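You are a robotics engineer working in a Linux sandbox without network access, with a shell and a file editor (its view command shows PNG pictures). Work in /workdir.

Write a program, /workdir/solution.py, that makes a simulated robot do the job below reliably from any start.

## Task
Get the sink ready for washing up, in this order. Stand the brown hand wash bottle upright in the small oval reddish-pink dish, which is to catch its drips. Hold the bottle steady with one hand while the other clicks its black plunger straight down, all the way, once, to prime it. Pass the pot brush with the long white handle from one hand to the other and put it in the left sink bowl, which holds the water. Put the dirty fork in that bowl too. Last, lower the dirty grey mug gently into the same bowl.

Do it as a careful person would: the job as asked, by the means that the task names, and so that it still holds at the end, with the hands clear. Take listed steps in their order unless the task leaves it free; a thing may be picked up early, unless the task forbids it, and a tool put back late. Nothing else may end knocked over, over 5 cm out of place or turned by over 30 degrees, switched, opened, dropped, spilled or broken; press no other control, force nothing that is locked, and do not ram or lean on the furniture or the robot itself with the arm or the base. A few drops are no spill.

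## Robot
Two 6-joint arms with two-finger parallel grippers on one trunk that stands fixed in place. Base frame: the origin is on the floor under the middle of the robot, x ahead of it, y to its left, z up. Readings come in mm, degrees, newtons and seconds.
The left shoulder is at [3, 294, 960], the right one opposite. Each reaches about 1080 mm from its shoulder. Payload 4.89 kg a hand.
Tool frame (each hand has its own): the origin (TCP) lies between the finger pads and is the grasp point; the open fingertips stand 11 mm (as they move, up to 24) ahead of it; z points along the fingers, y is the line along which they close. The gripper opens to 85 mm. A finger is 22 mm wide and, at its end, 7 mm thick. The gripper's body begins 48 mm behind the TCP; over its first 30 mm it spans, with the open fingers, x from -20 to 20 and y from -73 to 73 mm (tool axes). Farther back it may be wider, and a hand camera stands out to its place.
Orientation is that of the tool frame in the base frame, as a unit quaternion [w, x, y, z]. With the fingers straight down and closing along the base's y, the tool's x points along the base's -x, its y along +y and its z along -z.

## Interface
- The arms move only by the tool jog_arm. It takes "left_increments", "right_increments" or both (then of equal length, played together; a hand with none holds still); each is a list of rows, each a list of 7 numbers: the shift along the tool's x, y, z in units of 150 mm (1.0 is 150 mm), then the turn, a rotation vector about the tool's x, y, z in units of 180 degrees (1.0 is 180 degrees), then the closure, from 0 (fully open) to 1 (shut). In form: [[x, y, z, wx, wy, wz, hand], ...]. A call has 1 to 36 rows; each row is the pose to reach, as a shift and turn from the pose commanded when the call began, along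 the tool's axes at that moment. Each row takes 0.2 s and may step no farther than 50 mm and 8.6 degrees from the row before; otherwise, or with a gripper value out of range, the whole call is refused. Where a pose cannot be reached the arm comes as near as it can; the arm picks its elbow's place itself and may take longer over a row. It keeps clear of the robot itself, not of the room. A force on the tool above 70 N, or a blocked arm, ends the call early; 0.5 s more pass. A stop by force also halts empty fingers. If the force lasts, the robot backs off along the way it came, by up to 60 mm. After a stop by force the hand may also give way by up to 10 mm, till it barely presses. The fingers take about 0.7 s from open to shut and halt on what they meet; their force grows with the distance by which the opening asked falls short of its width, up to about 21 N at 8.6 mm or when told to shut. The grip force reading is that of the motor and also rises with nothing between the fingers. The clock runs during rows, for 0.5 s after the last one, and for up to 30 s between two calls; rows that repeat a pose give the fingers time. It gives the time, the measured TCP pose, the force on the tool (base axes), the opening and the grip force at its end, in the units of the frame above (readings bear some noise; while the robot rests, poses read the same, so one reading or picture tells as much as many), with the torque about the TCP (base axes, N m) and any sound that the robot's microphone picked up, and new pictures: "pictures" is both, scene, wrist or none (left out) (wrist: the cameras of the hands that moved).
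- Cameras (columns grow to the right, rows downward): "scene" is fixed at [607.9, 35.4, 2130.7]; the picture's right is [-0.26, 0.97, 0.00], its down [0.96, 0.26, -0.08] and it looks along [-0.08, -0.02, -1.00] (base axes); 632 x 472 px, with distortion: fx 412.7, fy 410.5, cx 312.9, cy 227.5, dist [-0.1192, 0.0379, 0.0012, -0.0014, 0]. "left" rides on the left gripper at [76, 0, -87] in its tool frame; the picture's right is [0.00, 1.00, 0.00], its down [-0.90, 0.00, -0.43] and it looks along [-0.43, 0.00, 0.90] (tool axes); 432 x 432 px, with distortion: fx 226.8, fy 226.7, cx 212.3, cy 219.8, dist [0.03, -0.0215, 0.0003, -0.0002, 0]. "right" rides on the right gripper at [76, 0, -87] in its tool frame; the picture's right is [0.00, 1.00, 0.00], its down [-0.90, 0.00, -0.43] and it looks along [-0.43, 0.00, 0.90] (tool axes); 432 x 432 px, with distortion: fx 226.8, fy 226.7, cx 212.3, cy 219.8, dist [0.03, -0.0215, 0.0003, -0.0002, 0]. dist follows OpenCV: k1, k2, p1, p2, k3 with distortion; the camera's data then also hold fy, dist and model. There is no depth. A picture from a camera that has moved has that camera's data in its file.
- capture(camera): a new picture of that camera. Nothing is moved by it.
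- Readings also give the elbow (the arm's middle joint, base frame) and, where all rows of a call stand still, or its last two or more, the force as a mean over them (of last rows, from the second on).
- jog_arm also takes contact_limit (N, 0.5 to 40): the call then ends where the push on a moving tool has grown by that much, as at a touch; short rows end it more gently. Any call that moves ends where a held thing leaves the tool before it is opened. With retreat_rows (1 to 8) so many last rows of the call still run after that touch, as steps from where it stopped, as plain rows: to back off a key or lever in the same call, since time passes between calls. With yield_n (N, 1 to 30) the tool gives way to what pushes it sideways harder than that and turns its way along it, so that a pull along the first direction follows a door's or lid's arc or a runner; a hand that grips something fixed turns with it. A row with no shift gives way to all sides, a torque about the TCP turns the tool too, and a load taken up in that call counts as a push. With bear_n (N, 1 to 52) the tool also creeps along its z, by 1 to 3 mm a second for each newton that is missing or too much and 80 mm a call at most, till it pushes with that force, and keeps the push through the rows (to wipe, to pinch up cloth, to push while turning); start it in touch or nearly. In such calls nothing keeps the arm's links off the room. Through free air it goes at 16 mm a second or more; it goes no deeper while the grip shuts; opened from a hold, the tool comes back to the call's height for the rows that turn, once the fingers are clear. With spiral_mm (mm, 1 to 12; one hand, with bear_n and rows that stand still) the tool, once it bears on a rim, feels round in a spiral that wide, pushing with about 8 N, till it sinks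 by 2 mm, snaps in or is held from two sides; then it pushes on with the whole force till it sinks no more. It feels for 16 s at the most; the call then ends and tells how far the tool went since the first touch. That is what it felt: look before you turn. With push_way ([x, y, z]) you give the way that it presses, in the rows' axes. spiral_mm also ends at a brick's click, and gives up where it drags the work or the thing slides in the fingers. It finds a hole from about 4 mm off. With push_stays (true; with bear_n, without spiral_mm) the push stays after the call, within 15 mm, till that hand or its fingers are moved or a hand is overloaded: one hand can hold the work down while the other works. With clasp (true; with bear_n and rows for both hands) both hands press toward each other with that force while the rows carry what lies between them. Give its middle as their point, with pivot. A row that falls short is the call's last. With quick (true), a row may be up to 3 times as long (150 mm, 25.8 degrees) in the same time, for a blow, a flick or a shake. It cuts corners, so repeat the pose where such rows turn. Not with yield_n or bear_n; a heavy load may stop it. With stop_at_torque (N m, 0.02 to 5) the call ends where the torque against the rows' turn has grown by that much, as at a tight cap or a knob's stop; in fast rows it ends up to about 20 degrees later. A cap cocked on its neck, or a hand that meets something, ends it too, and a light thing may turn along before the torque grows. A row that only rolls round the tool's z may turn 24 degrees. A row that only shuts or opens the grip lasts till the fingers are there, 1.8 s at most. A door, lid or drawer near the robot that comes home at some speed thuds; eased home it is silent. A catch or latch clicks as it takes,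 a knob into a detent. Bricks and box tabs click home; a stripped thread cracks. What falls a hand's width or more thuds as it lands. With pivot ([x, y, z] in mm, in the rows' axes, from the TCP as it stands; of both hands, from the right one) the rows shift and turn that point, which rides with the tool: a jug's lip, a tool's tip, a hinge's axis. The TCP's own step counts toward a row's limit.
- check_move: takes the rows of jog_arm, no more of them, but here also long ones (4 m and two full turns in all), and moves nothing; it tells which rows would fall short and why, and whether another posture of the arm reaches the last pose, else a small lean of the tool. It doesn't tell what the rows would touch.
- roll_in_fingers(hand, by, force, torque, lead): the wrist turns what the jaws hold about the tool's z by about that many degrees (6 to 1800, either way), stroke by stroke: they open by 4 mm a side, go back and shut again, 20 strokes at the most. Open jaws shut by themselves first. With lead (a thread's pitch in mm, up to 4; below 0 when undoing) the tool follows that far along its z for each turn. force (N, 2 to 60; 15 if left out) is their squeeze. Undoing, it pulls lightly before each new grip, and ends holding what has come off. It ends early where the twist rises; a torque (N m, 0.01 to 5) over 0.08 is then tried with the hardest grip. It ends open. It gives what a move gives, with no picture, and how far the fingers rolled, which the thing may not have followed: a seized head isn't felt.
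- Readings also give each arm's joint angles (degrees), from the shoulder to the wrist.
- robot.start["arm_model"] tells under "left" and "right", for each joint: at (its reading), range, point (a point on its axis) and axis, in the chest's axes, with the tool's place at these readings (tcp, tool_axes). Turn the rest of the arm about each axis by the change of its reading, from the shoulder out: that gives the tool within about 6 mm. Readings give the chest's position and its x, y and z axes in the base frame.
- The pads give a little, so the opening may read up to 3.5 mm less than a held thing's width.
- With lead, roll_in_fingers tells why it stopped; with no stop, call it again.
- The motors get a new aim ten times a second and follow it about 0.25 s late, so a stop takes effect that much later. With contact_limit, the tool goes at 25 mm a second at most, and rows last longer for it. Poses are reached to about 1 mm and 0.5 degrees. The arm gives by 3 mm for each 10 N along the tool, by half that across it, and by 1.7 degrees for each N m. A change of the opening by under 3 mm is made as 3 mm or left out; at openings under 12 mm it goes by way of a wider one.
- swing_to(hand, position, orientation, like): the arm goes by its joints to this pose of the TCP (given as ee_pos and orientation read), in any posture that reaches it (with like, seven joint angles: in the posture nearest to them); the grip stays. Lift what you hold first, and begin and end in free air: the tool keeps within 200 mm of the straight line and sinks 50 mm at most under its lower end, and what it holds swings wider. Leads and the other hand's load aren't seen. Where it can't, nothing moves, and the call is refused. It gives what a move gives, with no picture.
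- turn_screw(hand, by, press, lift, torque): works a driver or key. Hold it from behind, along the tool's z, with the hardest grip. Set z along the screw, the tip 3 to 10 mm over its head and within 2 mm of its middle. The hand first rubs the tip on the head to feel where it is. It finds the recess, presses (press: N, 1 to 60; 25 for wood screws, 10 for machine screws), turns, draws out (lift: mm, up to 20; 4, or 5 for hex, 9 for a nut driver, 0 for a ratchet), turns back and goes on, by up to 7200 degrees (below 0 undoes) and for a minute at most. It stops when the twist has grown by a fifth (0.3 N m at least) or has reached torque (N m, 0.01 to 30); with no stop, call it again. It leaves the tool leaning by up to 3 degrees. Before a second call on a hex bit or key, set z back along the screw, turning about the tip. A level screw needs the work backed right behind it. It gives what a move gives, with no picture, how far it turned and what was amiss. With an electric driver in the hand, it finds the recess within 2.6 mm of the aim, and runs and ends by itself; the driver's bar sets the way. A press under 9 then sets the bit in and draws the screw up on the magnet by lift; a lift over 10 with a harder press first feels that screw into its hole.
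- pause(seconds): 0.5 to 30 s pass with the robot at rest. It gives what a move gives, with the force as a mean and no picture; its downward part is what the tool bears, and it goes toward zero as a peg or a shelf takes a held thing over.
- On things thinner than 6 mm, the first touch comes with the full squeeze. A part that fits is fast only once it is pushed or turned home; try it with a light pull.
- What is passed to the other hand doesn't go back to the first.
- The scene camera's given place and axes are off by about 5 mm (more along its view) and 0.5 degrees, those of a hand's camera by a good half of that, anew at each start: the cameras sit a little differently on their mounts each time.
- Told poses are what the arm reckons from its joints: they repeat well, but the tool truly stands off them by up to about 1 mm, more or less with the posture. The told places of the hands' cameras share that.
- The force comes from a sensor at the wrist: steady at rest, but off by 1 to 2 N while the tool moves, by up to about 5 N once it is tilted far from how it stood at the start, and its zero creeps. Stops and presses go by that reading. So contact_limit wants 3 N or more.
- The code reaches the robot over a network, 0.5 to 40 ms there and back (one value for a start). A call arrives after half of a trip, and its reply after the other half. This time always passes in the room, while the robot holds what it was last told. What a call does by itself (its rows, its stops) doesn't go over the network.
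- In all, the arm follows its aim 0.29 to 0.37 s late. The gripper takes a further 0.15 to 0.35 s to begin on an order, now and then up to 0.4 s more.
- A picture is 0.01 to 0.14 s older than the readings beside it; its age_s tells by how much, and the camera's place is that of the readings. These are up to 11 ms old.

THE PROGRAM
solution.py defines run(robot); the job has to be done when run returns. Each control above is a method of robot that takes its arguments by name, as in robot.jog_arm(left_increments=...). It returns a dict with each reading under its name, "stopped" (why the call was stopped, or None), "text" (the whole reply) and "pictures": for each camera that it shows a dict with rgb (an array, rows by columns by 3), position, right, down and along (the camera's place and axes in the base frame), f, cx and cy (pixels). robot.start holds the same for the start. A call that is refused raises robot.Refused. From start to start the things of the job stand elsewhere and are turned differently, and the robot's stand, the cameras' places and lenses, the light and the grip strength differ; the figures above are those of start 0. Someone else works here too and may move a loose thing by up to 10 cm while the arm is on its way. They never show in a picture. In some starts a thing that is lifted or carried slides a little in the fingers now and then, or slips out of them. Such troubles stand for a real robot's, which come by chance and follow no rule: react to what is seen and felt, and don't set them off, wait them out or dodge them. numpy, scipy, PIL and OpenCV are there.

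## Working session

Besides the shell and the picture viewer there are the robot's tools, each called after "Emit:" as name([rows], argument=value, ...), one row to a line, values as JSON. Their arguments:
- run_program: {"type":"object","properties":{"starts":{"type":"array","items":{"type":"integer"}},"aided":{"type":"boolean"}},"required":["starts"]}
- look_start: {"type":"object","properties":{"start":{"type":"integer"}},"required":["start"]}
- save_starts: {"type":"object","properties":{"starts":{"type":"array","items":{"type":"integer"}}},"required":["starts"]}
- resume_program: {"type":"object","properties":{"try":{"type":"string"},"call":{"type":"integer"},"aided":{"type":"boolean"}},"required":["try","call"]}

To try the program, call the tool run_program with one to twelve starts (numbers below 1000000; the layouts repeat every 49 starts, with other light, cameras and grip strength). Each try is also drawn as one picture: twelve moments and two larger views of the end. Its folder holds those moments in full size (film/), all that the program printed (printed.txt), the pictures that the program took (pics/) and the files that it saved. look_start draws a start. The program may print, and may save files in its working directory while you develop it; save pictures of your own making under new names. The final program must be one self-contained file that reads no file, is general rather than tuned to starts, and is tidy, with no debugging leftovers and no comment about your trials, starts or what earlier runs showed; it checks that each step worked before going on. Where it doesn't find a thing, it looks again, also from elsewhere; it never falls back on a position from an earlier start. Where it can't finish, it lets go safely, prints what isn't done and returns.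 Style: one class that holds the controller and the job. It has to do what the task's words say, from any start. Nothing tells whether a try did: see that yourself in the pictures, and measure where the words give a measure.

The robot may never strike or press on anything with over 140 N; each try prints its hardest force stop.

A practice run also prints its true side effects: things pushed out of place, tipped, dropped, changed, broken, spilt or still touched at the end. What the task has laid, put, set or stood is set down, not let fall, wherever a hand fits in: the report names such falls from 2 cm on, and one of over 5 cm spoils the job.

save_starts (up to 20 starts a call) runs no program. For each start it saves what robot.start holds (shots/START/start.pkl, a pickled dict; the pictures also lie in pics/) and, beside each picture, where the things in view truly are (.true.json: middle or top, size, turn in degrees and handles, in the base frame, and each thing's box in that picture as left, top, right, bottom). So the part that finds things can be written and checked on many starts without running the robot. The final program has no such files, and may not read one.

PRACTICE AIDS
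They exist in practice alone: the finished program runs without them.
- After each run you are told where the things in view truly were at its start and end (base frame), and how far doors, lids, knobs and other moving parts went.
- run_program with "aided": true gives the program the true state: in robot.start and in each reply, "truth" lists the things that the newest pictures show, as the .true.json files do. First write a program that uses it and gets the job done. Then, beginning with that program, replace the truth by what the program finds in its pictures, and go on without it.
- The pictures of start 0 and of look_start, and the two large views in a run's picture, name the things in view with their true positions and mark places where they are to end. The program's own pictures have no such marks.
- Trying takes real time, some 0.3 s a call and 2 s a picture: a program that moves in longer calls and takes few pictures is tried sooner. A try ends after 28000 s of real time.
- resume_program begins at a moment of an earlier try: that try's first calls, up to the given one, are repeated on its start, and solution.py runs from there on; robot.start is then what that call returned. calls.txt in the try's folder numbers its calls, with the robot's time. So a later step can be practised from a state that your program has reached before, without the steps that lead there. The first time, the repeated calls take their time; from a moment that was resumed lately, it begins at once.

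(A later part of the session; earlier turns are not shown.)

```bash
cd /workdir && cat src/1_head.py && cat scen6.py
```

```text
"""Get the sink ready for washing up.

The hand wash bottle is stood in the dish and primed, the pot brush is passed
from hand to hand into the left bowl, and the fork and the mug follow it.

Lengths are in mm and angles in degrees; a pose is a 4 x 4 matrix in the base
frame. The sink frame lies on the floor under the middle of the left bowl, with
x toward the wall and y to the left. It is found anew in the first pictures.
"""
import contextlib

import cv2
import numpy as np
from scipy.spatial.transform import Rotation

HANDS = ("left", "right")
OTHER = {"left": "right", "right": "left"}
SIDE = {"left": 1.0, "right": -1.0}
OPEN = 85.0


# ---------------------------------------------------------------- geometry

def shift(x, y, z):
    """Translations; the arguments may be arrays."""
    offset = np.stack(np.broadcast_arrays(x, y, z), -1)
    pose = np.zeros(offset.shape[:-1] + (4, 4)) + np.eye(4)
    pose[..., :3, 3] = offset
    return pose


def turn(axis, degrees):
    """Rotations about "x", "y" or "z"; the angle may be an array."""
    angle = np.radians(degrees)
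    i, j = {"x": (1, 2), "y": (2, 0), "z": (0, 1)}[axis]
    pose = np.zeros(np.shape(angle) + (4, 4)) + np.eye(4)
    pose[..., i, i] = pose[..., j, j] = np.cos(angle)
    pose[..., j, i] = np.sin(angle)
    pose[..., i, j] = -np.sin(angle)
    return pose


def pointing(heading, dip, roll=0.0):
    """Tool orientations: fingers toward `heading`, `dip` under the level."""
    return turn("z", heading) @ turn("y", np.add(dip, 90.0)) @ turn("z", roll)


def apply(pose, points):
    """Points (..., n, 3) carried by poses (..., 4, 4)."""
    return points @ np.swapaxes(pose[..., :3, :3], -1, -2) + pose[..., None, :3, 3]


def place_of(pose):
    return pose[..., :3, 3]


def heading_of(pose):
    return np.degrees(np.arctan2(pose[..., 1, 0], pose[..., 0, 0]))


def flat(pose):
    """The x, y and heading of a pose."""
    return np.r_[place_of(pose)[:2], heading_of(pose)]


def length(vectors):
    return np.sqrt(np.sum(np.square(vectors), -1))


def wrap(angle, period=360.0):
    return (angle + period / 2) % period - period / 2


def apart(a, b):
    """Distance and angle between poses."""
    trace = np.sum(a[..., :3, :3] * b[..., :3, :3], (-1, -2))
    return length(place_of(a) - place_of(b)), np.degrees(np.arccos(np.clip((trace - 1) / 2, -1, 1)))


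def blend(a, b, shares):
    """Poses on the straight way from a to b."""
    shares = np.asarray(shares, float)[:, None]
    twist = Rotation.from_matrix(a[:3, :3].T @ b[:3, :3]).as_rotvec()
    poses = shift(*(place_of(a) + shares * (place_of(b) - place_of(a))).T)
    poses[:, :3, :3] = a[:3, :3] @ Rotation.from_rotvec(shares * twist).as_matrix()
    return poses


def paced(poses, pace, joints):
    """A fine chain of poses thinned to rows of at most `pace` mm that start and end softly and rush no joint."""
    distance, angle = apart(poses[:-1], poses[1:])
    swing = np.abs(wrap(np.diff(joints, axis=0))).max(1)
    done = np.r_[0, np.cumsum(np.max([distance / pace, angle / min(7.0, 2 + pace / 6), swing / 9], 0))]
    count = int(np.ceil(done[-1])) + (2 if pace > 15 else 1)
    speed = np.minimum(np.minimum(np.arange(count) + 1, count - np.arange(count)), 3 if pace > 15 else 1)
    marks = np.interp(np.cumsum(speed) / speed.sum() * done[-1], done, np.arange(len(poses)))
    below = np.minimum(marks.astype(int), len(poses) - 2)
    return np.concatenate([blend(poses[i], poses[i + 1], [mark - i]) for i, mark in zip(below, marks)])


def connect(start, goal, clear, draw):
    """Corners of a clear way between two states, by random trees grown from both ends, or None."""
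    def advance(a, b):
        states = np.linspace(a, b, int(length(b - a) / 14) + 2)[1:]
        blocked = np.flatnonzero(~clear(states))
        return (b, True) if not len(blocked) else (states[blocked[0] - 2] if blocked[0] > 2 else None, False)

    def grow(tree, target):
        branch = min(tree, key=lambda chain: length(chain[-1] - target))
        state, arrived = advance(branch[-1], target)
        if state is not None:
            tree.append(branch + [state])
        return state, arrived

    if advance(start, goal)[1]:
        return [start, goal]
    trees = [[start]], [[goal]]
    for count in range(400):
        state, _ = grow(trees[count % 2], draw(count))
        if state is not None and grow(trees[1 - count % 2], state)[1]:
            break
    else:
        return None
    way = trees[0][-1] + trees[1][-1][-2::-1]
    for share in (0.5, 0.3, 0.7, 0.5, 0.25, 0.5):
        dense = [p for a, b in zip(way, way[1:]) for p in (a, a + share * (b - a))] + [goal]
        way, i = [start], 0
        while i < len(dense) - 1:
            i = next(j for j in range(len(dense) - 1, i, -1) if j == i + 1 or advance(dense[i], dense[j])[1])
            way.append(dense[i])
    return way


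def cheapest(cost, further_cost, batch=1):
    """Index and total of the best choice; `further_cost` of indices is only asked for while it can matter."""
    best, total = None, np.inf
    order = np.argsort(cost)
    for part in np.split(order, np.arange(batch, len(order), batch)):
        if cost[part[0]] >= total:
            break
        totals = cost[part] + further_cost(part)
        if totals.min() < total:
            best, total = part[np.argmin(totals)], totals.min()
    return best, total


def grid(*values):
    """All combinations of the values, as flat arrays."""
    return [v.ravel().astype(float) for v in np.meshgrid(*values, indexing="ij")]


def beads(start, end, radius, count):
    """Spheres (x, y, z, radius) strung along a line."""
    return np.c_[np.linspace(start, end, count), np.full(count, radius)]


def ring(rx, ry, z, count):
    angle = np.arange(count) * 2 * np.pi / count
    return np.c_[rx * np.cos(angle), ry * np.sin(angle), np.full(count, float(z))]


def box_distance(points, boxes):
    """Signed distance to the nearest of the boxes (x0, x1, y0, y1, z0, z1)."""
    nearest = np.full(points.shape[:-1], np.inf, np.float32)
    x, y, z = np.moveaxis(points, -1, 0)
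    for x0, x1, y0, y1, z0, z1 in boxes:
        dx, dy, dz = np.maximum(x0 - x, x - x1), np.maximum(y0 - y, y - y1), np.maximum(z0 - z, z - z1)
        outside = np.sqrt(np.maximum(dx, 0) ** 2 + np.maximum(dy, 0) ** 2 + np.maximum(dz, 0) ** 2)
        nearest = np.minimum(nearest, outside + np.minimum(np.maximum(np.maximum(dx, dy), dz), 0))
    return nearest


def sphere_distance(points, spheres):
    """Distance from points (..., n, 3) to the nearest of the spheres (..., m, 4)."""
    centres = spheres[..., :3]
    square = (np.sum(points ** 2, -1)[..., None] + np.sum(centres ** 2, -1)[..., None, :]
              - 2 * points @ np.swapaxes(centres, -1, -2))
    return np.min(np.sqrt(np.maximum(square, 0)) - spheres[..., None, :, 3], -1)


def carried(pose, spheres):
    """Spheres (n, 4) carried by poses (..., 4, 4)."""
    centres = apply(pose, spheres[:, :3])
    return np.concatenate([centres, np.broadcast_to(spheres[:, 3:], centres.shape[:-1] + (1,))], -1)


# --------------------------------------------------------------- the robot

ARM_ROOT = np.array([60.0, 420.0, 960.0])  # of the left arm; the right one is its mirror image
UPPER_ARM, FOREARM, WRIST_LINK, TOOL_LENGTH = 425.0, 392.0, 100.0, 242.0
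SHOULDER_OUT, ELBOW_OUT, WRIST_OUT = 138.0, 7.0, 134.0
JOINT_LOW = np.array([-150.0, -75.0, 8.0, -60.0, 16.0, -170.0])
JOINT_HIGH = np.array([150.0, 100.0, 158.0, 266.0, 164.0, 170.0])
JOINT_LEVER = np.array([9.0, 9.0, 7.0, 3.5, 3.5, 1.2])  # mm that a degree of each joint is worth
STAND = [(-220, 170, -540, 540, 0, 800), (-130, -55, -40, 40, 700, 1500), (-150, 50, -130, 130, 1430, 1640)]
CAMERA_MOUNT = shift(76.0, 0.0, -87.0) @ turn("y", -25.5) @ turn("z", 90.0)


def arm_frames(hand, joints):
    """Tool poses and spheres round the links for joint angles (..., 6)."""
    q = np.radians(joints)[..., None]
    mirror = np.array([1.0, SIDE[hand], 1.0])
    east, north, up = np.eye(3)
    ahead = np.cos(q[..., 0, :]) * east - np.sin(q[..., 0, :]) * north
    aside = np.sin(q[..., 0, :]) * east + np.cos(q[..., 0, :]) * north

    def leaning(angle):
        return np.sin(angle) * ahead + np.cos(angle) * up

    upper, fore = leaning(q[..., 1, :]), leaning(q[..., 1, :] + q[..., 2, :])
    pitch = q[..., 1, :] + q[..., 2, :] - q[..., 3, :]
    link = leaning(pitch + np.pi / 2)
    z = leaning(pitch + np.pi) * np.sin(q[..., 4, :]) - aside * np.cos(q[..., 4, :])
    x = np.cross(z, link) * np.sin(q[..., 5, :]) - link * np.cos(q[..., 5, :])
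    shoulder = ARM_ROOT - SHOULDER_OUT * aside
    elbow = ARM_ROOT - ELBOW_OUT * aside + UPPER_ARM * upper
    wrist1 = elbow + FOREARM * fore
    wrist2 = wrist1 - (WRIST_OUT - ELBOW_OUT) * aside
    wrist3 = wrist2 + WRIST_LINK * link
    balls = [(shoulder + d * aside, radius) for d, radius in ((130, 61), (50, 61), (-18, 78))]
    balls += [(shoulder + d * upper, 56) for d in (70, 140, 210, 280, 350)]
    balls += [(elbow - d * aside, 66) for d in (0, 70, 140)]
    balls += [(elbow + d * fore, 48) for d in (75, 135, 195, 255, 315)]
    balls += [(wrist1 - d * aside, 60) for d in (-3, 42, 85)]
    balls += [(wrist2 + d * link, 56) for d in (-6, 50)]
    balls += [(wrist3 - 8 * z, 52), (wrist3 + 42 * z, 46), (wrist3 + 82 * z, 43)]
    centres = np.stack([centre for centre, _ in balls], -2) * mirror
    radii = np.broadcast_to(np.array([[r] for _, r in balls], float), centres.shape[:-1] + (1,))
    tool = shift(*np.moveaxis((wrist3 + TOOL_LENGTH * z) * mirror, -1, 0))
    tool[..., :3, :3] = np.stack([x * mirror, np.cross(z * mirror, x * mirror), z * mirror], -1)
    return tool, np.concatenate([centres, radii], -1)


def arm_joints(hand, tool):
    """Joint angles, elbow up and wrist unflipped, for tool poses; those out of reach get a singular posture."""
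    mirror = np.array([1.0, SIDE[hand], 1.0])
    x, z = tool[..., :3, 0] * mirror, tool[..., :3, 2] * mirror
    wrist = place_of(tool) * mirror - TOOL_LENGTH * z - ARM_ROOT
    swing = np.arctan2(wrist[..., 1], wrist[..., 0]) + np.arcsin(np.minimum(WRIST_OUT / length(wrist[..., :2]), 1))
    ahead = np.stack([np.cos(swing), np.sin(swing), 0 * swing], -1)
    bend = np.arccos(np.clip(z[..., 0] * ahead[..., 1] - z[..., 1] * ahead[..., 0], -1, 1))
    pitch = np.arctan2(np.sum(z * ahead, -1), z[..., 2])
    link = np.sin(pitch)[..., None] * [0.0, 0.0, 1.0] - np.cos(pitch)[..., None] * ahead
    out = np.sum((wrist - WRIST_LINK * link) * ahead, -1)
    high = wrist[..., 2] - WRIST_LINK * link[..., 2]
    elbow = np.arccos(np.clip((out ** 2 + high ** 2 - UPPER_ARM ** 2 - FOREARM ** 2) / 2 / UPPER_ARM / FOREARM, -1, 1))
    lean = np.arctan2(out, high) - np.arctan2(FOREARM * np.sin(elbow), UPPER_ARM + FOREARM * np.cos(elbow))
    roll = np.arctan2(np.sum(x * np.cross(z, link), -1), -np.sum(x * link, -1))
    joints = np.degrees(np.stack([-swing, lean, elbow, lean + elbow + np.pi - pitch, bend, roll], -1))
    joints[..., 3] = wrap(joints[..., 3] - 103) + 103
    return joints


def posture_slack(joints):
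    """Degrees to the nearest joint limit or singular posture; below 0 if beyond one."""
    lean, fore = np.radians(joints[..., 1]), np.radians(joints[..., 1] + joints[..., 2])
    reach = (UPPER_ARM * np.sin(lean) + FOREARM * np.sin(fore)
             + WRIST_LINK * np.cos(fore - np.radians(joints[..., 3])))
    return np.minimum(np.min(np.minimum(joints - JOINT_LOW, JOINT_HIGH - joints), -1), (reach - 90) / 4)


def fingertip(opening):
    """How far the fingertips stand ahead of the TCP."""
    return np.sqrt(57.0 ** 2 - (opening / 2 - 5.2) ** 2) - 32.6


def gripper_spheres(opening):
    """Spheres round the gripper and its camera, in the tool frame; those of the fingers come first."""
    half, tip = opening / 2, fingertip(opening)
    knuckle = np.interp(opening, [0, 42, 85], [56, 61, 68]), np.interp(opening, [0, 42, 85], [-68, -77, -91])
    quarter = np.vstack([[(7, half + 4, tip - 4, 4.5), (5, half + 7, tip - 14, 7.5), (5, half + 7, tip - 27, 7.5),
                          (8, half + 10, tip - 46, 11)],
                         beads((6, half + 24, tip - 54), (6, knuckle[0] - 2, knuckle[1]), 11, 4)])
    fingers = (quarter[:, None] * [(1, 1, 1, 1), (1, -1, 1, 1), (-1, 1, 1, 1), (-1, -1, 1, 1)]).reshape(-1, 4)
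    body = [(0, 16, -70, 23), (0, -16, -70, 23), (0, 28, -90, 23), (0, -28, -90, 23), (0, 0, -122, 41),
            (82, 0, -101, 23), (55, 0, -114, 14), (-44, 0, -96, 18), (-44, 0, -116, 18)]
    return np.vstack([fingers, body])


# ------------------------------------------------ the kitchen (sink frame)

COUNTER, DECK, WATER, BOWL_FLOOR, COUNTER_EDGE, WALL = 910.0, 913.0, 800.0, 750.0, -328.0, 315.0
BOWLS = {"left": (-12.0, 0.0, 190.0, 190.0), "right": (-12.0, -390.0, 190.0, 177.0)}  # middle, half size
DRAIN = np.array([[5.0, 22.0, 755.0, 46.0]])  # a sphere round the plug of the left bowl
FURNITURE = [
    (WALL, 900, -3000, 3000, 0, 2600), (-2000, 900, 1330, 3000, 0, 2600),  # walls
    (-500, -320, -1250, -560, 0, 880),                                 # dishwasher door
    (-152, 290, 250, 595, 900, 1046), (55, 290, 252, 605, 900, 1110),  # dish rack
    (72, 304, 222, 578, 1120, 1138), (80, 296, 234, 566, 1100, 1120),  # baking pan
    (268, WALL, -325, -48, 900, 1182),                                 # cutting board
    (225, WALL, -620, -330, 900, 1085), (110, WALL, -900, -610, 900, 1180),  # sponges and brushes
    (-330, -10, -1150, -765, 900, 1235),                               # jug and cups
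]
FITTINGS = np.vstack([
    beads((240, -187, 930), (240, -187, 1020), 30, 4), beads((240, -187, 1050), (238, -190, 1350), 20, 11),
    beads((230, -230, 990), (218, -256, 1078), 20, 4), beads((215, -203, 1153), (29, -329, 1154), 18, 9),
    beads((226, -200, 1385), (185, -236, 1445), 22, 3), beads((160, -258, 1463), (118, -293, 1463), 22, 3),
    beads((92, -315, 1445), (52, -349, 1385), 22, 3), beads((42, -358, 1350), (40, -358, 1052), 23, 12),  # tap
    beads((272, 61, 935), (272, 61, 1025), 28, 4), beads((257, 92, 935), (257, 92, 1025), 28, 4),
    [(264, 76, 1050, 24), (263, 75, 1075, 16), (243, 65, 1080, 10)],  # the other soap bottle
])


def bowl_inset(points, bowl):
    """How far points lie inside the walls of a bowl, seen from above."""
    x, y, half_x, half_y = BOWLS[bowl]
    dx, dy = np.abs(points[..., 0] - x) - half_x + 65, np.abs(points[..., 1] - y) - half_y + 65
    return 65 - np.hypot(np.maximum(dx, 0), np.maximum(dy, 0)) - np.minimum(np.maximum(dx, dy), 0)


def kitchen_distance(points):
    """Signed distance to the counter, the sink and what stands round it."""
    x, y, z = np.moveaxis(points, -1, 0)
    top = np.where((x > -247) & (y > -610) & (y < 237), DECK, COUNTER)
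    inset = np.maximum(bowl_inset(points, "left"), bowl_inset(points, "right")) - 0.04 * np.maximum(DECK - z, 0)
    free, above, deep = np.maximum(inset, COUNTER_EDGE - x), z - top, z - BOWL_FLOOR
    gap = np.hypot(np.maximum(free, 0), np.maximum(above, 0)) + np.minimum(np.maximum(free, above), 0)
    fillet = 28 - np.hypot(np.maximum(28 - inset, 0), np.maximum(28 - deep, 0))
    in_bowl = (inset > 0) & (above < 0)
    gap = np.where(in_bowl, np.minimum(gap, np.where(inset < 28, np.where(deep < 28, fillet, gap), deep)), gap)
    return np.minimum(np.minimum(gap, box_distance(points, FURNITURE)), sphere_distance(points, FITTINGS))


# --------------------------------------------------------------- the things
# Upright things have their origin under their middle. The bottle's nozzle points along -y,
# the mug's handle, the fork's prongs and the brush's head along x.

COLLAR, PUMP_TOP, PUMP_STROKE, DISH_FLOOR, MUG_HEIGHT, MUG_WALL = 172.0, 218.0, 12.0, 4.0, 95.0, 37.0
MIDDLE = {"bottle": (0, 0, 130), "dish": (0, 0, 10), "brush": (0, 0, 0), "fork": (0, 0, 8), "mug": (0, 0, 60)}
BULK = {
    "bottle": np.vstack([beads((0, 0, 28), (0, 0, 128), 31, 5), beads((0, 0, 165), (0, 0, 207), 15, 3),
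                         [(0, -26, 210, 10)]]),
    "dish": np.c_[np.vstack([ring(44, 30, 10, 10), [(0, 0, 8)]]), np.full(11, 12.0)],
    "brush": np.vstack([beads((-100, 0, 0), (50, 0, 0), 11, 9), beads((84, -13, 4), (84, 13, 4), 22, 2)]),
    "fork": np.vstack([beads((-90, 0, 8), (20, 0, 8), 8, 8), beads((42, 0, 13), (88, 0, 13), 13, 3)]),
    "mug": np.vstack([np.c_[ring(24, 24, z, 6), np.full(6, 18.0)] for z in (17, 47, 79)]
                     + [beads((56, 0, 35), (56, 0, 72), 15, 2)]),
}


# ======================= SWUNG THINGS (dev only) =======================
class SwingJob(DevJob):
    def lift(self,name,hand,hold):
        ok=super().lift(name,hand,hold); R=self.R
        if ok and name=='bottle' and name not in self.true_in:
            true=self.true_in[name]=self.load[hand][1]
            self.wrong=np.linalg.inv(shift(0,0,R.uniform(-8,8))@turn('y',R.uniform(-14,14))@turn('z',R.uniform(-7,7))@turn('x',R.uniform(-12,12)))@true@shift(0,0,R.uniform(0,30))
            self.line(hand,shift(0,0,25)@self.pose(hand)); self.load[hand]=name,self.wrong
        if ok and name=='brush' and name not in self.true_in:
            giver,taker=hand,OTHER[hand]; B=self.true_in[name]=self.load[hand][1]; takes=self.tail_grips(taker); self.set_fingers(taker,40.); total=0
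            for k in range(R.integers(1,4)):
                true=self.true_in[name]; self.park(taker); self.failures=k
                self.load[giver]=name,true
                if self.travel(giver,self.best_meeting(giver,B,*takes)[0]):
                    self.watch(giver,place_of(self.pose(giver))); self.load[giver]=name,B; self.spot_load(giver); self.load[giver]=name,true
                self.park(taker); self.failures=0
                G=self.best_meeting(giver,true,*takes)[0]
                if G is None or not self.travel(giver,G): break
                brush=G@true; tool=brush@takes[0][np.argmin(takes[1]+self.taking_strain(giver,G,brush,takes[0]))]
                if not self.travel(taker,tool@shift(0,0,-STANDOFF)): break
                self.feel(taker,tool,limit=6)
                if not self.pinch(taker,name,brush): self.back_off(taker); break
                G=self.pose(giver); a=R.uniform(9,13); total+=a; M=G@turn('y',-np.sign(B[0,0])*a)@np.linalg.inv(G)
                T=self.pose(taker); M=shift(*(M@G@true)[:3,0]*R.uniform(-5,4))@M
                self.set_fingers(giver,self.width(giver)+5); self.line(taker,M@T,3); self.set_fingers(giver,0.)
                self.true_in[name]=np.linalg.inv(self.pose(giver))@self.pose(taker)@self.load[taker][1]
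                self.load[taker]=None; self.set_fingers(taker,40.); self.back_off(taker)
                if not self.holds(giver): return False
            self.load[giver]=name,B; print('RES swung by',round(total))
        return ok
    def run(self):
        self.R=np.random.default_rng(int(self.robot.start['pictures']['left']['rgb'].sum())); self.true_in={}
        self.survey()
        for step in (self.stand_bottle,self.move_brush):
            self.failures=0
            while not step() and self.failures<4: self.failures+=1
            print('RES',step.__name__,self.failures)
        for h in HANDS: self.park(h)
def print(*a,**k):
    t=' '.join(str(x) for x in a); open('log.txt','a').write(t+'\n')
    if t.startswith(('RES','The','SUM')): _print(t[:200])
def run(robot):
    job=SwingJob(Spy(robot)); job.run()
```

```bash
cd /workdir && cat src/2_vision.py
```

```text
# ------------------------------------------------------------------ vision
# A thing is known by its outline, a table of short pieces. A piece is a bit of an edge, or one flank
# of a cone, whose place then depends on the view. Its cues weigh what the picture shows there: an edge
# of the same direction, and how much lighter, redder and yellower the inside is than the outside. A fifth
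# number is what these must earn to speak for the pose. A sum above zero says that the thing is there.

PIECE = np.dtype([("centre", "f4", 3), ("axis", "f4", 3), ("facing", "f4", 3), ("cues", "f4", 5), ("corner", "f4", 2),
                  ("radius", "f4"), ("taper", "f4"), ("side", "f4"), ("probe", "f4"), ("steepest", "f4")])
BLURS = 0.8 * 2.0 ** np.arange(5)  # px
WET_DEMAND = 0.75  # in the water, things look pale and drown in glare
HELD_DEMAND = 0.5  # a thing in the fingers is known to be there
PLAY = (20, 3, 15, 20, 8, 30)  # how readily it shifts along the tool's x, y and z and turns about its y, z and x
OPEN_WATER = (60, 85)  # nearer than this to the bowl's walls, the water line may pass for a handle
# The search's step and twist, the turn after which a thing looks the same, and how far its height may seem off.
SEARCH_STEPS = {"bottle": (8, 30, 360, 6.0), "dish": (8, 30, 180, 1.0), "brush": (7, 8, 360, 1.0),
                "fork": (6, 6, 360, 1.0), "mug": (7, 20, 360, 1.0)}


def pieces(count, **fields):
    table = np.zeros(count, PIECE)
    for field, value in {"side": 1, "probe": 3, "steepest": 1e6, **fields}.items():
        table[field] = value
    return table


def edge(corners, spacing, **fields):
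    """Pieces along a line of corners that has the inside on its left, seen from above."""
    corners = np.array(corners, float)
    done = np.r_[0, np.cumsum(length(np.diff(corners, axis=0)))]
    marks = np.linspace(0, done[-1], 2 * max(round(done[-1] / spacing), 1) + 1)[1::2]
    behind, ahead = (np.stack([np.interp(marks + d, done, c) for c in corners.T], -1) for d in (-0.5, 0.5))
    return pieces(len(marks), centre=(behind + ahead) / 2, axis=(ahead - behind) / length(ahead - behind)[:, None],
                  **fields)


def hoop(x, y, z, half_x, half_y, spacing, corner=None, near_half=False, **fields):
    """Pieces round a level ellipse or, with a corner radius, a rounded rectangle."""
    unit = ring(1, 1, 0, 72) @ turn("z", 2.5)[:3, :3].T
    size = np.array([half_x, half_y, 0.0])
    points = unit * size if corner is None else unit * corner + np.sign(unit) * (size - corner)
    table = edge(np.vstack([points, points[:1]]) + [x, y, z], spacing, **fields)
    if near_half:
        table["facing"] = np.cross(table["axis"], [0, 0, 1])
    return table


def cone(start, end, radii, count, **fields):
    """Pieces along both flanks of a cone."""
    share, side = grid((np.arange(count) + 0.5) / count, (1, -1))
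    span = np.subtract(end, start)
    return pieces(2 * count, centre=start + share[:, None] * span, axis=span / length(span), side=side,
                  radius=np.interp(share, (0, 1), radii), taper=(radii[0] - radii[1]) / length(span), **fields)


def dish_outline():
    return hoop(0, 0, 18, 54, 40, 9, cues=(55, 0, 50, 0, 45), probe=5)


def bottle_outline():
    return np.concatenate([
        hoop(0, 0, 2, 23.5, 19.5, 12, corner=12, near_half=True, cues=(25, 0, 10, 10, 18)),
        cone((0, 0, 6), (0, 0, 131), (12, 12), 11, corner=(12.5, 8.5), cues=(25, 0, 18, 10, 25), probe=5),
        cone((0, 0, 131), (0, 0, 143), (14.5, 9.5), 2, corner=(10, 7), cues=(38, 0, 20, 10, 30), probe=4, steepest=1),
        cone((0, 0, 143), (0, 0, 155), (16, 8), 2, corner=(2, 2), cues=(38, 0, 20, 10, 30), probe=4, steepest=0.7),
        hoop(0, 0, 155, 12.5, 12.5, 8, near_half=True, cues=(60, 0, 0, 0, 20)),
        cone((0, 0, 156), (0, 0, 187), (12.5, 12.5), 4, cues=(75, -16, 0, 0, 25)),
        hoop(0, 0, 187, 12.5, 12.5, 10, cues=(50, 0, 0, 0, 10)),
        cone((0, 0, 190), (0, 0, 205), (3, 3), 2, cues=(90, -20, 0, 0, 32), probe=2.5, steepest=0.75),
        hoop(0, 0, 208, 12, 12, 9, near_half=True, cues=(40, 0, 0, 0, 10)),
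        cone((0, 0, 208), (0, 0, PUMP_TOP), (12, 12), 1, cues=(120, -25, 0, 0, 50)),
        hoop(0, 0, PUMP_TOP, 12, 12, 9, cues=(45, 0, 0, 0, 12)),
        cone((0, -14, 211.5), (0, -34, 210.5), (2.5, 2.5), 3, cues=(40, -10, 0, 0, 15), probe=2.5)])


def mug_outline():
    handle = [(42, 0, 85), (61, 0, 78), (74, 0, 56), (65, 0, 32), (42, 0, 23)]
    upper = {"cues": (50, 0, 0, -30, 20), "facing": (1, 0, 1), "probe": 4}
    lower = {"cues": (25, -10, 0, -15, 15), "facing": (1, 0, 0.4), "probe": 4}
    return np.concatenate([
        hoop(0, 0, MUG_HEIGHT, 39.5, 39.5, 11, cues=(55, 25, 0, 0, 33), probe=2),
        hoop(0, 0, MUG_HEIGHT, 35.5, 35.5, 11, cues=(35, -25, 10, 20, 21), probe=2),
        cone((0, 0, 5), (0, 0, 90), (39, 39), 5, cues=(35, 0, 0, 0, 20)),
        hoop(0, 0, 2, 38, 38, 14, near_half=True, cues=(20, 0, 0, 0, 12)),
        hoop(0, 0, 10, 34, 34, 16, cues=(15, -10, 0, 0, 9), probe=8),
        *(cone(*handle[i:i + 2], (6.5, 6.5), count, **part)
          for i, (count, part) in enumerate([(3, upper), (2, upper), (2, lower), (1, lower)]))])


def fork_outline(heights):
    """The outline of a fork whose tail, handle, neck, head and tips lie at the given heights."""
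    along, half = np.array([-94, -70, -20, 15, 22, 38, 56]), np.array([5, 5, 3, 2, 3.5, 11, 12.5])
    height = np.interp(np.r_[along, 60, 98], (-94, -70, 15, 58, 98), heights)
    rim = np.c_[along, half, height[:-2]]

    def sides(corners, spacing, cues, probe=2):
        return [edge(line, spacing, cues=cues, probe=probe) for line in (corners * (1, -1, 1), corners[::-1])]

    return np.concatenate([
        hoop(-92, 0, height[0], 5.5, 5.5, 4, cues=(130, 0, 20, 0, 62), probe=2)[2:7],
        *sides(rim[:3], 10, (30, -12, 25, 0, 30)), *sides(rim[2:5], 10, (45, 0, 45, 0, 42)),
        *sides(rim[:4] * (1, 0, 1) + (0, 3, 0), 20, (25, 0, 25, -10, 5), probe=4.5),
        *sides(rim[4:6], 5, (60, 0, 55, 0, 42)), *sides(rim[5:], 10, (40, -25, 50, 0, 55)),
        *(cone((60, 7 * y, height[-2]), (98, 6.3 * y, height[-1]), (1.3, 1.2), 3, cues=(30, 0, 10, 0, 19), probe=1.6)
          for y in (-1.5, -0.5, 0.5, 1.5))])


def edgewise_fork_outline(side):
    """The thin, bent line that a fork shows when it has fallen on its edge."""
    spine = np.c_[(-94, -40, 0, 22, 42, 56, 72, 97), side * np.array([-8, -3.5, 0, 1.5, -3.5, -8, -6, 9]), [15] * 8]
    return np.concatenate([cone(*spine[i:i + 2], (1.3, 1.3), count, cues=(25, -20, 10, 0, 25), probe=1.3)
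                           for i, count in enumerate((5, 4, 3, 3, 3, 3, 4))])


def brush_outline(bend):
    """The outline of a brush whose handle bows to the left by `bend`."""
    spine = np.c_[(-103, -70, -25, 15, 42, 58), bend * np.array([-0.3, 0, 1, 0.5, 0, -0.3]), np.zeros(6)]
    radii, fan = (7.5, 9, 6.5, 4, 6.5, 10), ring(1, 1, 0, 18)[np.arange(-4, 5)]
    cues = [(75, 0, 15, -12, 47)] * 2 + [(80, 0, 0, -12, 47)] * 2 + [(70, 0, 0, 45, 34)]
    return np.concatenate([
        hoop(-101, spine[0, 1], 0, 7, 7, 5, cues=(90, 15, 0, 0, 40))[2:7],
        *(cone(*spine[i:i + 2], radii[i:i + 2], count, cues=cues[i]) for i, count in enumerate((3, 4, 4, 3, 2))),
        *(edge((62, 0, 0) + np.outer((20, 40), way), 10, cues=(55, 0, 0, 0, 18)) for way in fan),
        edge((69, 0, 0) + 32 * fan, 10, cues=(0, -50, -15, 15, 31), probe=15)])


def sink_outline():
    """The rim of the sink and of its bowls, the counter's edge and the drains, in the sink frame."""
    deck = [(120, 234), (-222, 234), (-244, 212), (-244, -582), (-222, -604), (60, -604)]
    left = [(140, 190), (-147, 186), (-189, 165), (-204, 120), (-204, -130), (-187, -173), (-147, -191), (130, -191)]
    right = [(130, -207), (-147, -210), (-190, -228), (-207, -270),
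             (-207, -510), (-189, -553), (-147, -572), (130, -570)]
    return np.concatenate([
        edge(np.insert(deck, 2, DECK - 2, 1), 25, cues=(40, 0, 0, -40, 15), probe=8),
        *(edge(np.insert(rim, 2, DECK, 1), 25, cues=(40, 0, 0, 0, 10)) for rim in (left, right)),
        edge([(-319, 800, COUNTER), (-319, -600, COUNTER)], 50, cues=(40, 30, 0, 0, 15), probe=5),
        *(hoop(x, y, BOWL_FLOOR, 43, 43, 25, cues=(40, 0, 0, 0, 10)) for x, y in ((7, 22), (-22, -401)))])


OUTLINES = {"sink": [sink_outline()], "dish": [dish_outline()], "bottle": [bottle_outline()], "mug": [mug_outline()],
            "fork": [fork_outline((3, 8, 11, 3, 22)), fork_outline((3, 6, 12, 19, 2)),  # face up, face down
                     edgewise_fork_outline(1), edgewise_fork_outline(-1)],
            "brush": [brush_outline(bend) for bend in (-3, 0, 3)]}


def prepare(picture, screens):
    """What matching needs of a picture; `screens` are spheres that hide what lies behind them."""
    lens = np.array([[picture["f"], 0, picture["cx"]], [0, picture.get("fy", picture["f"]), picture["cy"]], [0, 0, 1]])
    distortion = np.array(picture.get("dist", [0.0] * 5))
    rgb = cv2.undistort(np.ascontiguousarray(picture["rgb"], np.float32), lens, distortion)
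    light = np.log(rgb + 12)
    colour = light @ np.array([[1.6, 12, 5], [1.6, -12, 5], [1.6, 0, -10]], np.float32)
    directions, colours = [], []
    for level, blur in enumerate(BLURS):
        smooth = cv2.GaussianBlur(light, (0, 0), 0.6 * 1.5 ** level) - cv2.GaussianBlur(light, (0, 0), 3 * 1.5 ** level)
        dx, dy = (cv2.Sobel(smooth, -1, *order, scale=1.5 ** level / 8) for order in ((1, 0), (0, 1)))
        tensor = np.stack([dx * dx - dy * dy, 2 * dx * dy, dx * dx + dy * dy], -2).mean(-1)
        tensor = cv2.GaussianBlur(tensor, (0, 0), 0.8 * blur)
        strongest = cv2.dilate(tensor[..., 2], np.ones((2 * round(2 * blur) + 1,) * 2, np.uint8))
        directions.append(tensor[..., :2] / np.sqrt((tensor[..., 2] + 1e-5) * (strongest + 1.5e-4))[..., None])
        colours.append(cv2.GaussianBlur(colour, (0, 0), 0.6 * blur))
    camera = shift(*picture["position"])
    camera[:3, :3] = Rotation.from_matrix(np.array([picture[a] for a in ("right", "down", "along")]).T).as_matrix()
    hidden = np.full(rgb.shape[:2], np.inf, np.float32)
    centres = apply(np.linalg.inv(camera), screens[:, :3])
    shell = np.vstack([ring(np.cos(a), np.cos(a), np.sin(a), 10) for a in np.linspace(-1.2, 1.2, 5)])
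    for i in np.argsort(-centres[:, 2]):
        points = (centres[i] + screens[i, 3] * shell) @ lens.T
        if points[:, 2].min() > 5:
            cv2.fillConvexPoly(hidden, cv2.convexHull((points[:, :2] / points[:, 2:]).astype(np.int32)), centres[i, 2])
    hidden[[0, -1]] = hidden[:, [0, -1]] = 0
    hidden = cv2.erode(hidden, np.ones((7, 7), np.uint8))
    return {"camera": camera, "lens": lens.astype(np.float32), "hidden": hidden,
            "directions": np.reshape(directions, (-1, 2)), "colours": np.reshape(colours, (-1, 3))}


def trace(outline, poses, view):
    """Pixel places, depths and outward directions of the pieces for each pose, and whether each faces the camera."""
    local = (np.linalg.inv(view["camera"]) @ poses).astype(np.float32)
    turns = np.moveaxis(local[:, :3, :3], 1, 0)
    centre = turns @ outline["centre"].T + local[:, :3, 3].T[..., None]
    axis = turns @ outline["axis"].T
    along = -np.sum(centre * axis, 0)
    toward = -centre - along * axis
    distance = np.sqrt(np.sum(toward ** 2, 0)) + 1e-3
    toward /= distance
    front = (outline["radius"] - outline["taper"] * along) / distance
    across = axis[[1, 2, 0]] * toward[[2, 0, 1]] - axis[[2, 0, 1]] * toward[[1, 2, 0]]
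    radial = front * toward + outline["side"] * np.sqrt(np.maximum(1 - front ** 2, 0)) * across
    point = centre + outline["radius"] * radial
    if outline["corner"].any():
        for i in (0, 1):
            way = turns[..., i, None]
            point += way * outline["corner"][:, i] * np.tanh(3 * np.sum(radial * way, 0))
    normal = radial[:2] + outline["taper"] * axis[:2]
    normal /= np.sqrt(np.sum(normal ** 2, 0)) + 1e-6
    shown = (np.abs(front) < 1) & (point[2] > 20) & (np.sum(centre * (turns @ outline["facing"].T), 0) <= 0)
    shown &= along < outline["steepest"] * distance
    depth = np.maximum(point[2], 20)
    pixel = point[:2] / depth * view["lens"].diagonal()[:2, None, None] + view["lens"][:2, 2, None, None]
    return pixel, depth, normal, shown


def cues_at(outline, poses, view, blur):
    """The cues, from -1 to 1, of each piece in a picture blurred by so many mm; zero where it is out of sight."""
    pixel, depth, normal, shown = trace(outline, poses, view)
    height, width = view["hidden"].shape
    scale = view["lens"][0, 0] / depth
    level = np.clip(np.log2(blur * scale / BLURS[0]) + 0.5, 0, len(BLURS) - 1).astype(np.int32) * (height * width)

    def index(outward):
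        column, row = (pixel + outward * normal + 0.5).astype(np.int32)
        return np.clip(row, 0, height - 1) * width + np.clip(column, 0, width - 1)

    middle, inner = index(0), index(-np.maximum(outline["probe"] * scale, 1))
    outer = index(np.maximum(np.maximum(outline["probe"], 2 * blur) * scale, 1))
    shown &= depth < np.minimum(view["hidden"].take(inner), view["hidden"].take(outer))
    direction = view["directions"].take(middle + level, 0)
    along = direction[..., 0] * (normal[0] ** 2 - normal[1] ** 2) + direction[..., 1] * 2 * normal[0] * normal[1]
    step = np.tanh(view["colours"].take(inner + level, 0) - view["colours"].take(outer + level, 0))
    return np.dstack([along, step, np.full_like(along, -min(1.3 / blur, 1) ** 0.75)]) * shown[..., None]


def agreement(outlines, poses, views, blur, demand=1.0):
    """For each pose, how much the pictures speak for the best of the outlines; `demand` scales what is asked."""
    def total(outline, part):
        cues = sum(cues_at(outline, poses[part], view, blur) for view in views)
        cues[..., 4] *= demand[part, None]
        return cues.reshape(len(part), -1) @ outline["cues"].ravel() / 100

    demand = np.broadcast_to(demand, len(poses))
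    parts = np.array_split(np.arange(len(poses)), len(poses) // 400 + 1)
    return np.concatenate([np.max([total(outline, part) for outline in outlines], 0) for part in parts])


def climb(score, states, spread, blur, random, samples=80):
    """The best state near any of the given ones and its score, by sampling ever closer in ever sharper pictures."""
    covariance = np.tile(np.diag(np.square(spread)), (len(states), 1, 1))
    for blur in np.geomspace(blur, 0.8, 12):
        root = np.swapaxes(np.linalg.cholesky(covariance), 1, 2)
        steps = random.normal(size=(len(states), samples, len(spread))) @ root
        values = score((states[:, None] + steps).reshape(-1, len(spread)), blur).reshape(len(states), samples)
        best = np.argsort(-values, 1)[:, :samples // 6]
        elite = np.take_along_axis(steps, best[..., None], 1)
        states = states + elite.mean(1)
        covariance = 0.35 * covariance + 0.65 * np.swapaxes(elite, 1, 2) @ elite / elite.shape[1]
        kept = np.argsort(-np.take_along_axis(values, best, 1).mean(1))[:max(len(states) * 3 // 4, 3)]
        states, covariance = states[kept], covariance[kept]
    values = score(states, blur)
    return states[np.argmax(values)], values.max()


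def search(score, states, spacing, blur, random):
    """The best state and its score, climbed to from the highest peaks of a grid of states."""
    values, peaks = score(states, blur), []
    states = states[np.argsort(-values)[:3000]]
    while len(states) and len(peaks) < 24:
        peaks.append(states[0])
        states = states[np.any(np.abs(states - states[0]) > 2.5 * np.array(spacing), 1)]
    return climb(score, np.array(peaks), 0.8 * np.array(spacing), blur, random)


def surface_height(x, y):
    """The height of the bare counter, sink deck or bowl floor; NaN where nothing can lie."""
    points = np.stack([x, y, np.full_like(x, DECK + 8)], -1)
    inset = np.maximum(bowl_inset(points, "left"), bowl_inset(points, "right"))
    height = np.where(inset > 0, BOWL_FLOOR, np.where((x > -247) & (y > -610) & (y < 237), DECK, COUNTER))
    return np.where((x > COUNTER_EDGE - 10) & (box_distance(points, FURNITURE) > 0), height, np.nan)


def lying(name, states, dish=None):
    """Poses in the sink frame of a thing at rest at (x, y, yaw); the bottle may stand in a dish at (x, y)."""
    x, y, yaw = states.T
    z = surface_height(x, y)
    if name == "brush":
        z = np.where(bowl_inset(states, "left") > 0, WATER, z + 14)
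    if name == "bottle" and dish is not None:
        z = z + DISH_FLOOR * (length(states[:, :2] - dish[:2]) < 30)
    return shift(x, y, np.nan_to_num(z, nan=-1e5)) @ turn("z", yaw)


def locate(name, views, sink, middle, reach, random, last=None, dish=None):
    """The pose of a thing at rest within reach of a point of the sink frame, and how well it matches.

    The place and heading (x, y, yaw) at which it was last seen count a little in favour of a pose.
    """
    step, twist, period, give = SEARCH_STEPS[name]
    offsets = np.arange(-reach, reach + 1, step)
    x, y = grid(middle[0] + offsets, middle[1] + offsets)
    places = np.c_[x, y, 0 * x][np.hypot(x - middle[0], y - middle[1]) <= reach]
    centres = sink @ lying(name, places, dish) @ shift(*MIDDLE[name])
    places = places[np.any([in_frame(place_of(centres), view) for view in views], 0)]
    if not len(places):
        return None, 0.0

    def score(states, blur):
        poses = shift(0, 0, states[:, 3]) @ sink @ lying(name, states[:, :3], dish)
        demand = np.interp(bowl_inset(states, "left"), OPEN_WATER, (1.0, WET_DEMAND))
        value = agreement(OUTLINES[name], poses, views, blur, demand) - (states[:, 3] / give) ** 2
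        if last is not None:
            value += np.exp(-(length(states[:, :2] - last[:2]) / 15) ** 2)
            value += np.exp(-(wrap(states[:, 2] - last[2], period) / 15) ** 2)
        return value

    twists = np.arange(0, period, twist)[:, None] * [0, 0, 1]
    states = np.pad((places[:, None] + twists).reshape(-1, 3), ((0, 0), (0, 1)))
    found = [search(score, states, (step, step, twist, give / 2), 0.55 * step, random)]
    if last is not None:
        found += [climb(score, np.tile(np.r_[last, 0], (3, 1)), (size, size, size, give / 2), size / 2, random)
                  for size in (2.5, 6.0)]
    state, value = max(found, key=lambda pair: pair[1])
    return sink @ lying(name, state[None, :3], dish)[0], value


def locate_held(name, views, tool, in_tool, random):
    """The pose in the tool frame of a thing that may have slid and swung between the pads, and how well it matches."""
    def moved(states):
        x, y, z, swing, lean, spin = states.T
        return turn("y", swing) @ turn("z", lean) @ turn("x", spin) @ shift(x, y, z) @ in_tool

    def score(states, blur):
        return agreement(OUTLINES[name], tool @ moved(states), views, blur, HELD_DEMAND) - length(states / PLAY)

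    states = grid(np.arange(-40, 41, 5), 0, np.arange(-15, 16, 5), np.arange(-48, 49, 4), np.arange(-9, 10, 3), 0)
    state, value = search(score, np.transpose(states), (5, 2, 5, 4, 3, 8), 3.0, random)
    return moved(state[None])[0], value


def locate_sink(views, random, last=None):
    """The sink frame and how well it matches, near its last pose or anywhere ahead of the robot."""
    def placed(states):
        return shift(states[:, 0], states[:, 1], 0) @ turn("z", states[:, 2])

    def score(states, blur):
        return agreement(OUTLINES["sink"], placed(states), views, blur)

    if last is None:
        states = np.transpose(grid(np.arange(450, 950, 14), np.arange(-900, 700, 14), np.arange(-12, 13, 4)))
        state, value = search(score, states, (14, 14, 4), 9.0, random)
    else:
        state, value = climb(score, flat(last)[None], (4, 4, 0.5), 3.0, random)
    return placed(state[None])[0], value


def in_frame(points, view):
    """Whether points lie in a picture or just outside it."""
    x, y, z = (apply(np.linalg.inv(view["camera"]), points) @ view["lens"].T).T
    height, width = view["hidden"].shape
    return (z > 20) & (np.abs(x / z / width - 0.5) < 0.6) & (np.abs(y / z / height - 0.5) < 0.6)


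def mount_error(picture, tool, opening, random):
    """How far a hand's camera sits off its told place, in the tool frame, judged by the open finger pads."""
    half, rubber, thick, tip, heel = 11.0, 1.0, 6.0, 10.0, -28.0
    face = [(-half, 0, heel + 8), (-half, 0, tip), (half, 0, tip)]
    flank = [(half, rubber, tip), (half, rubber, heel), (half, thick, heel), (half, thick, tip), (half, rubber, tip)]
    lines = np.array([*zip(face, face[1:]), *zip(flank, flank[1:])]) + (0, opening / 2, 0)
    outline = np.concatenate([edge(line * (1, side, 1), min(length(line[1] - line[0]) / 4, 4), cues=(30, 0, 0, 0, 0))
                              for line in lines for side in (1, -1)])
    views, offsets = [prepare(picture, np.zeros((0, 4)))], np.arange(-9, 9.1, 1.5)

    def score(states, blur):
        return agreement([outline], tool @ shift(*-states.T), views, blur / 2) - np.sum(states ** 2, 1) / 100

    return search(score, np.transpose(grid(offsets, offsets, offsets)), (1.5, 1.5, 1.5), 2.0, random)
```

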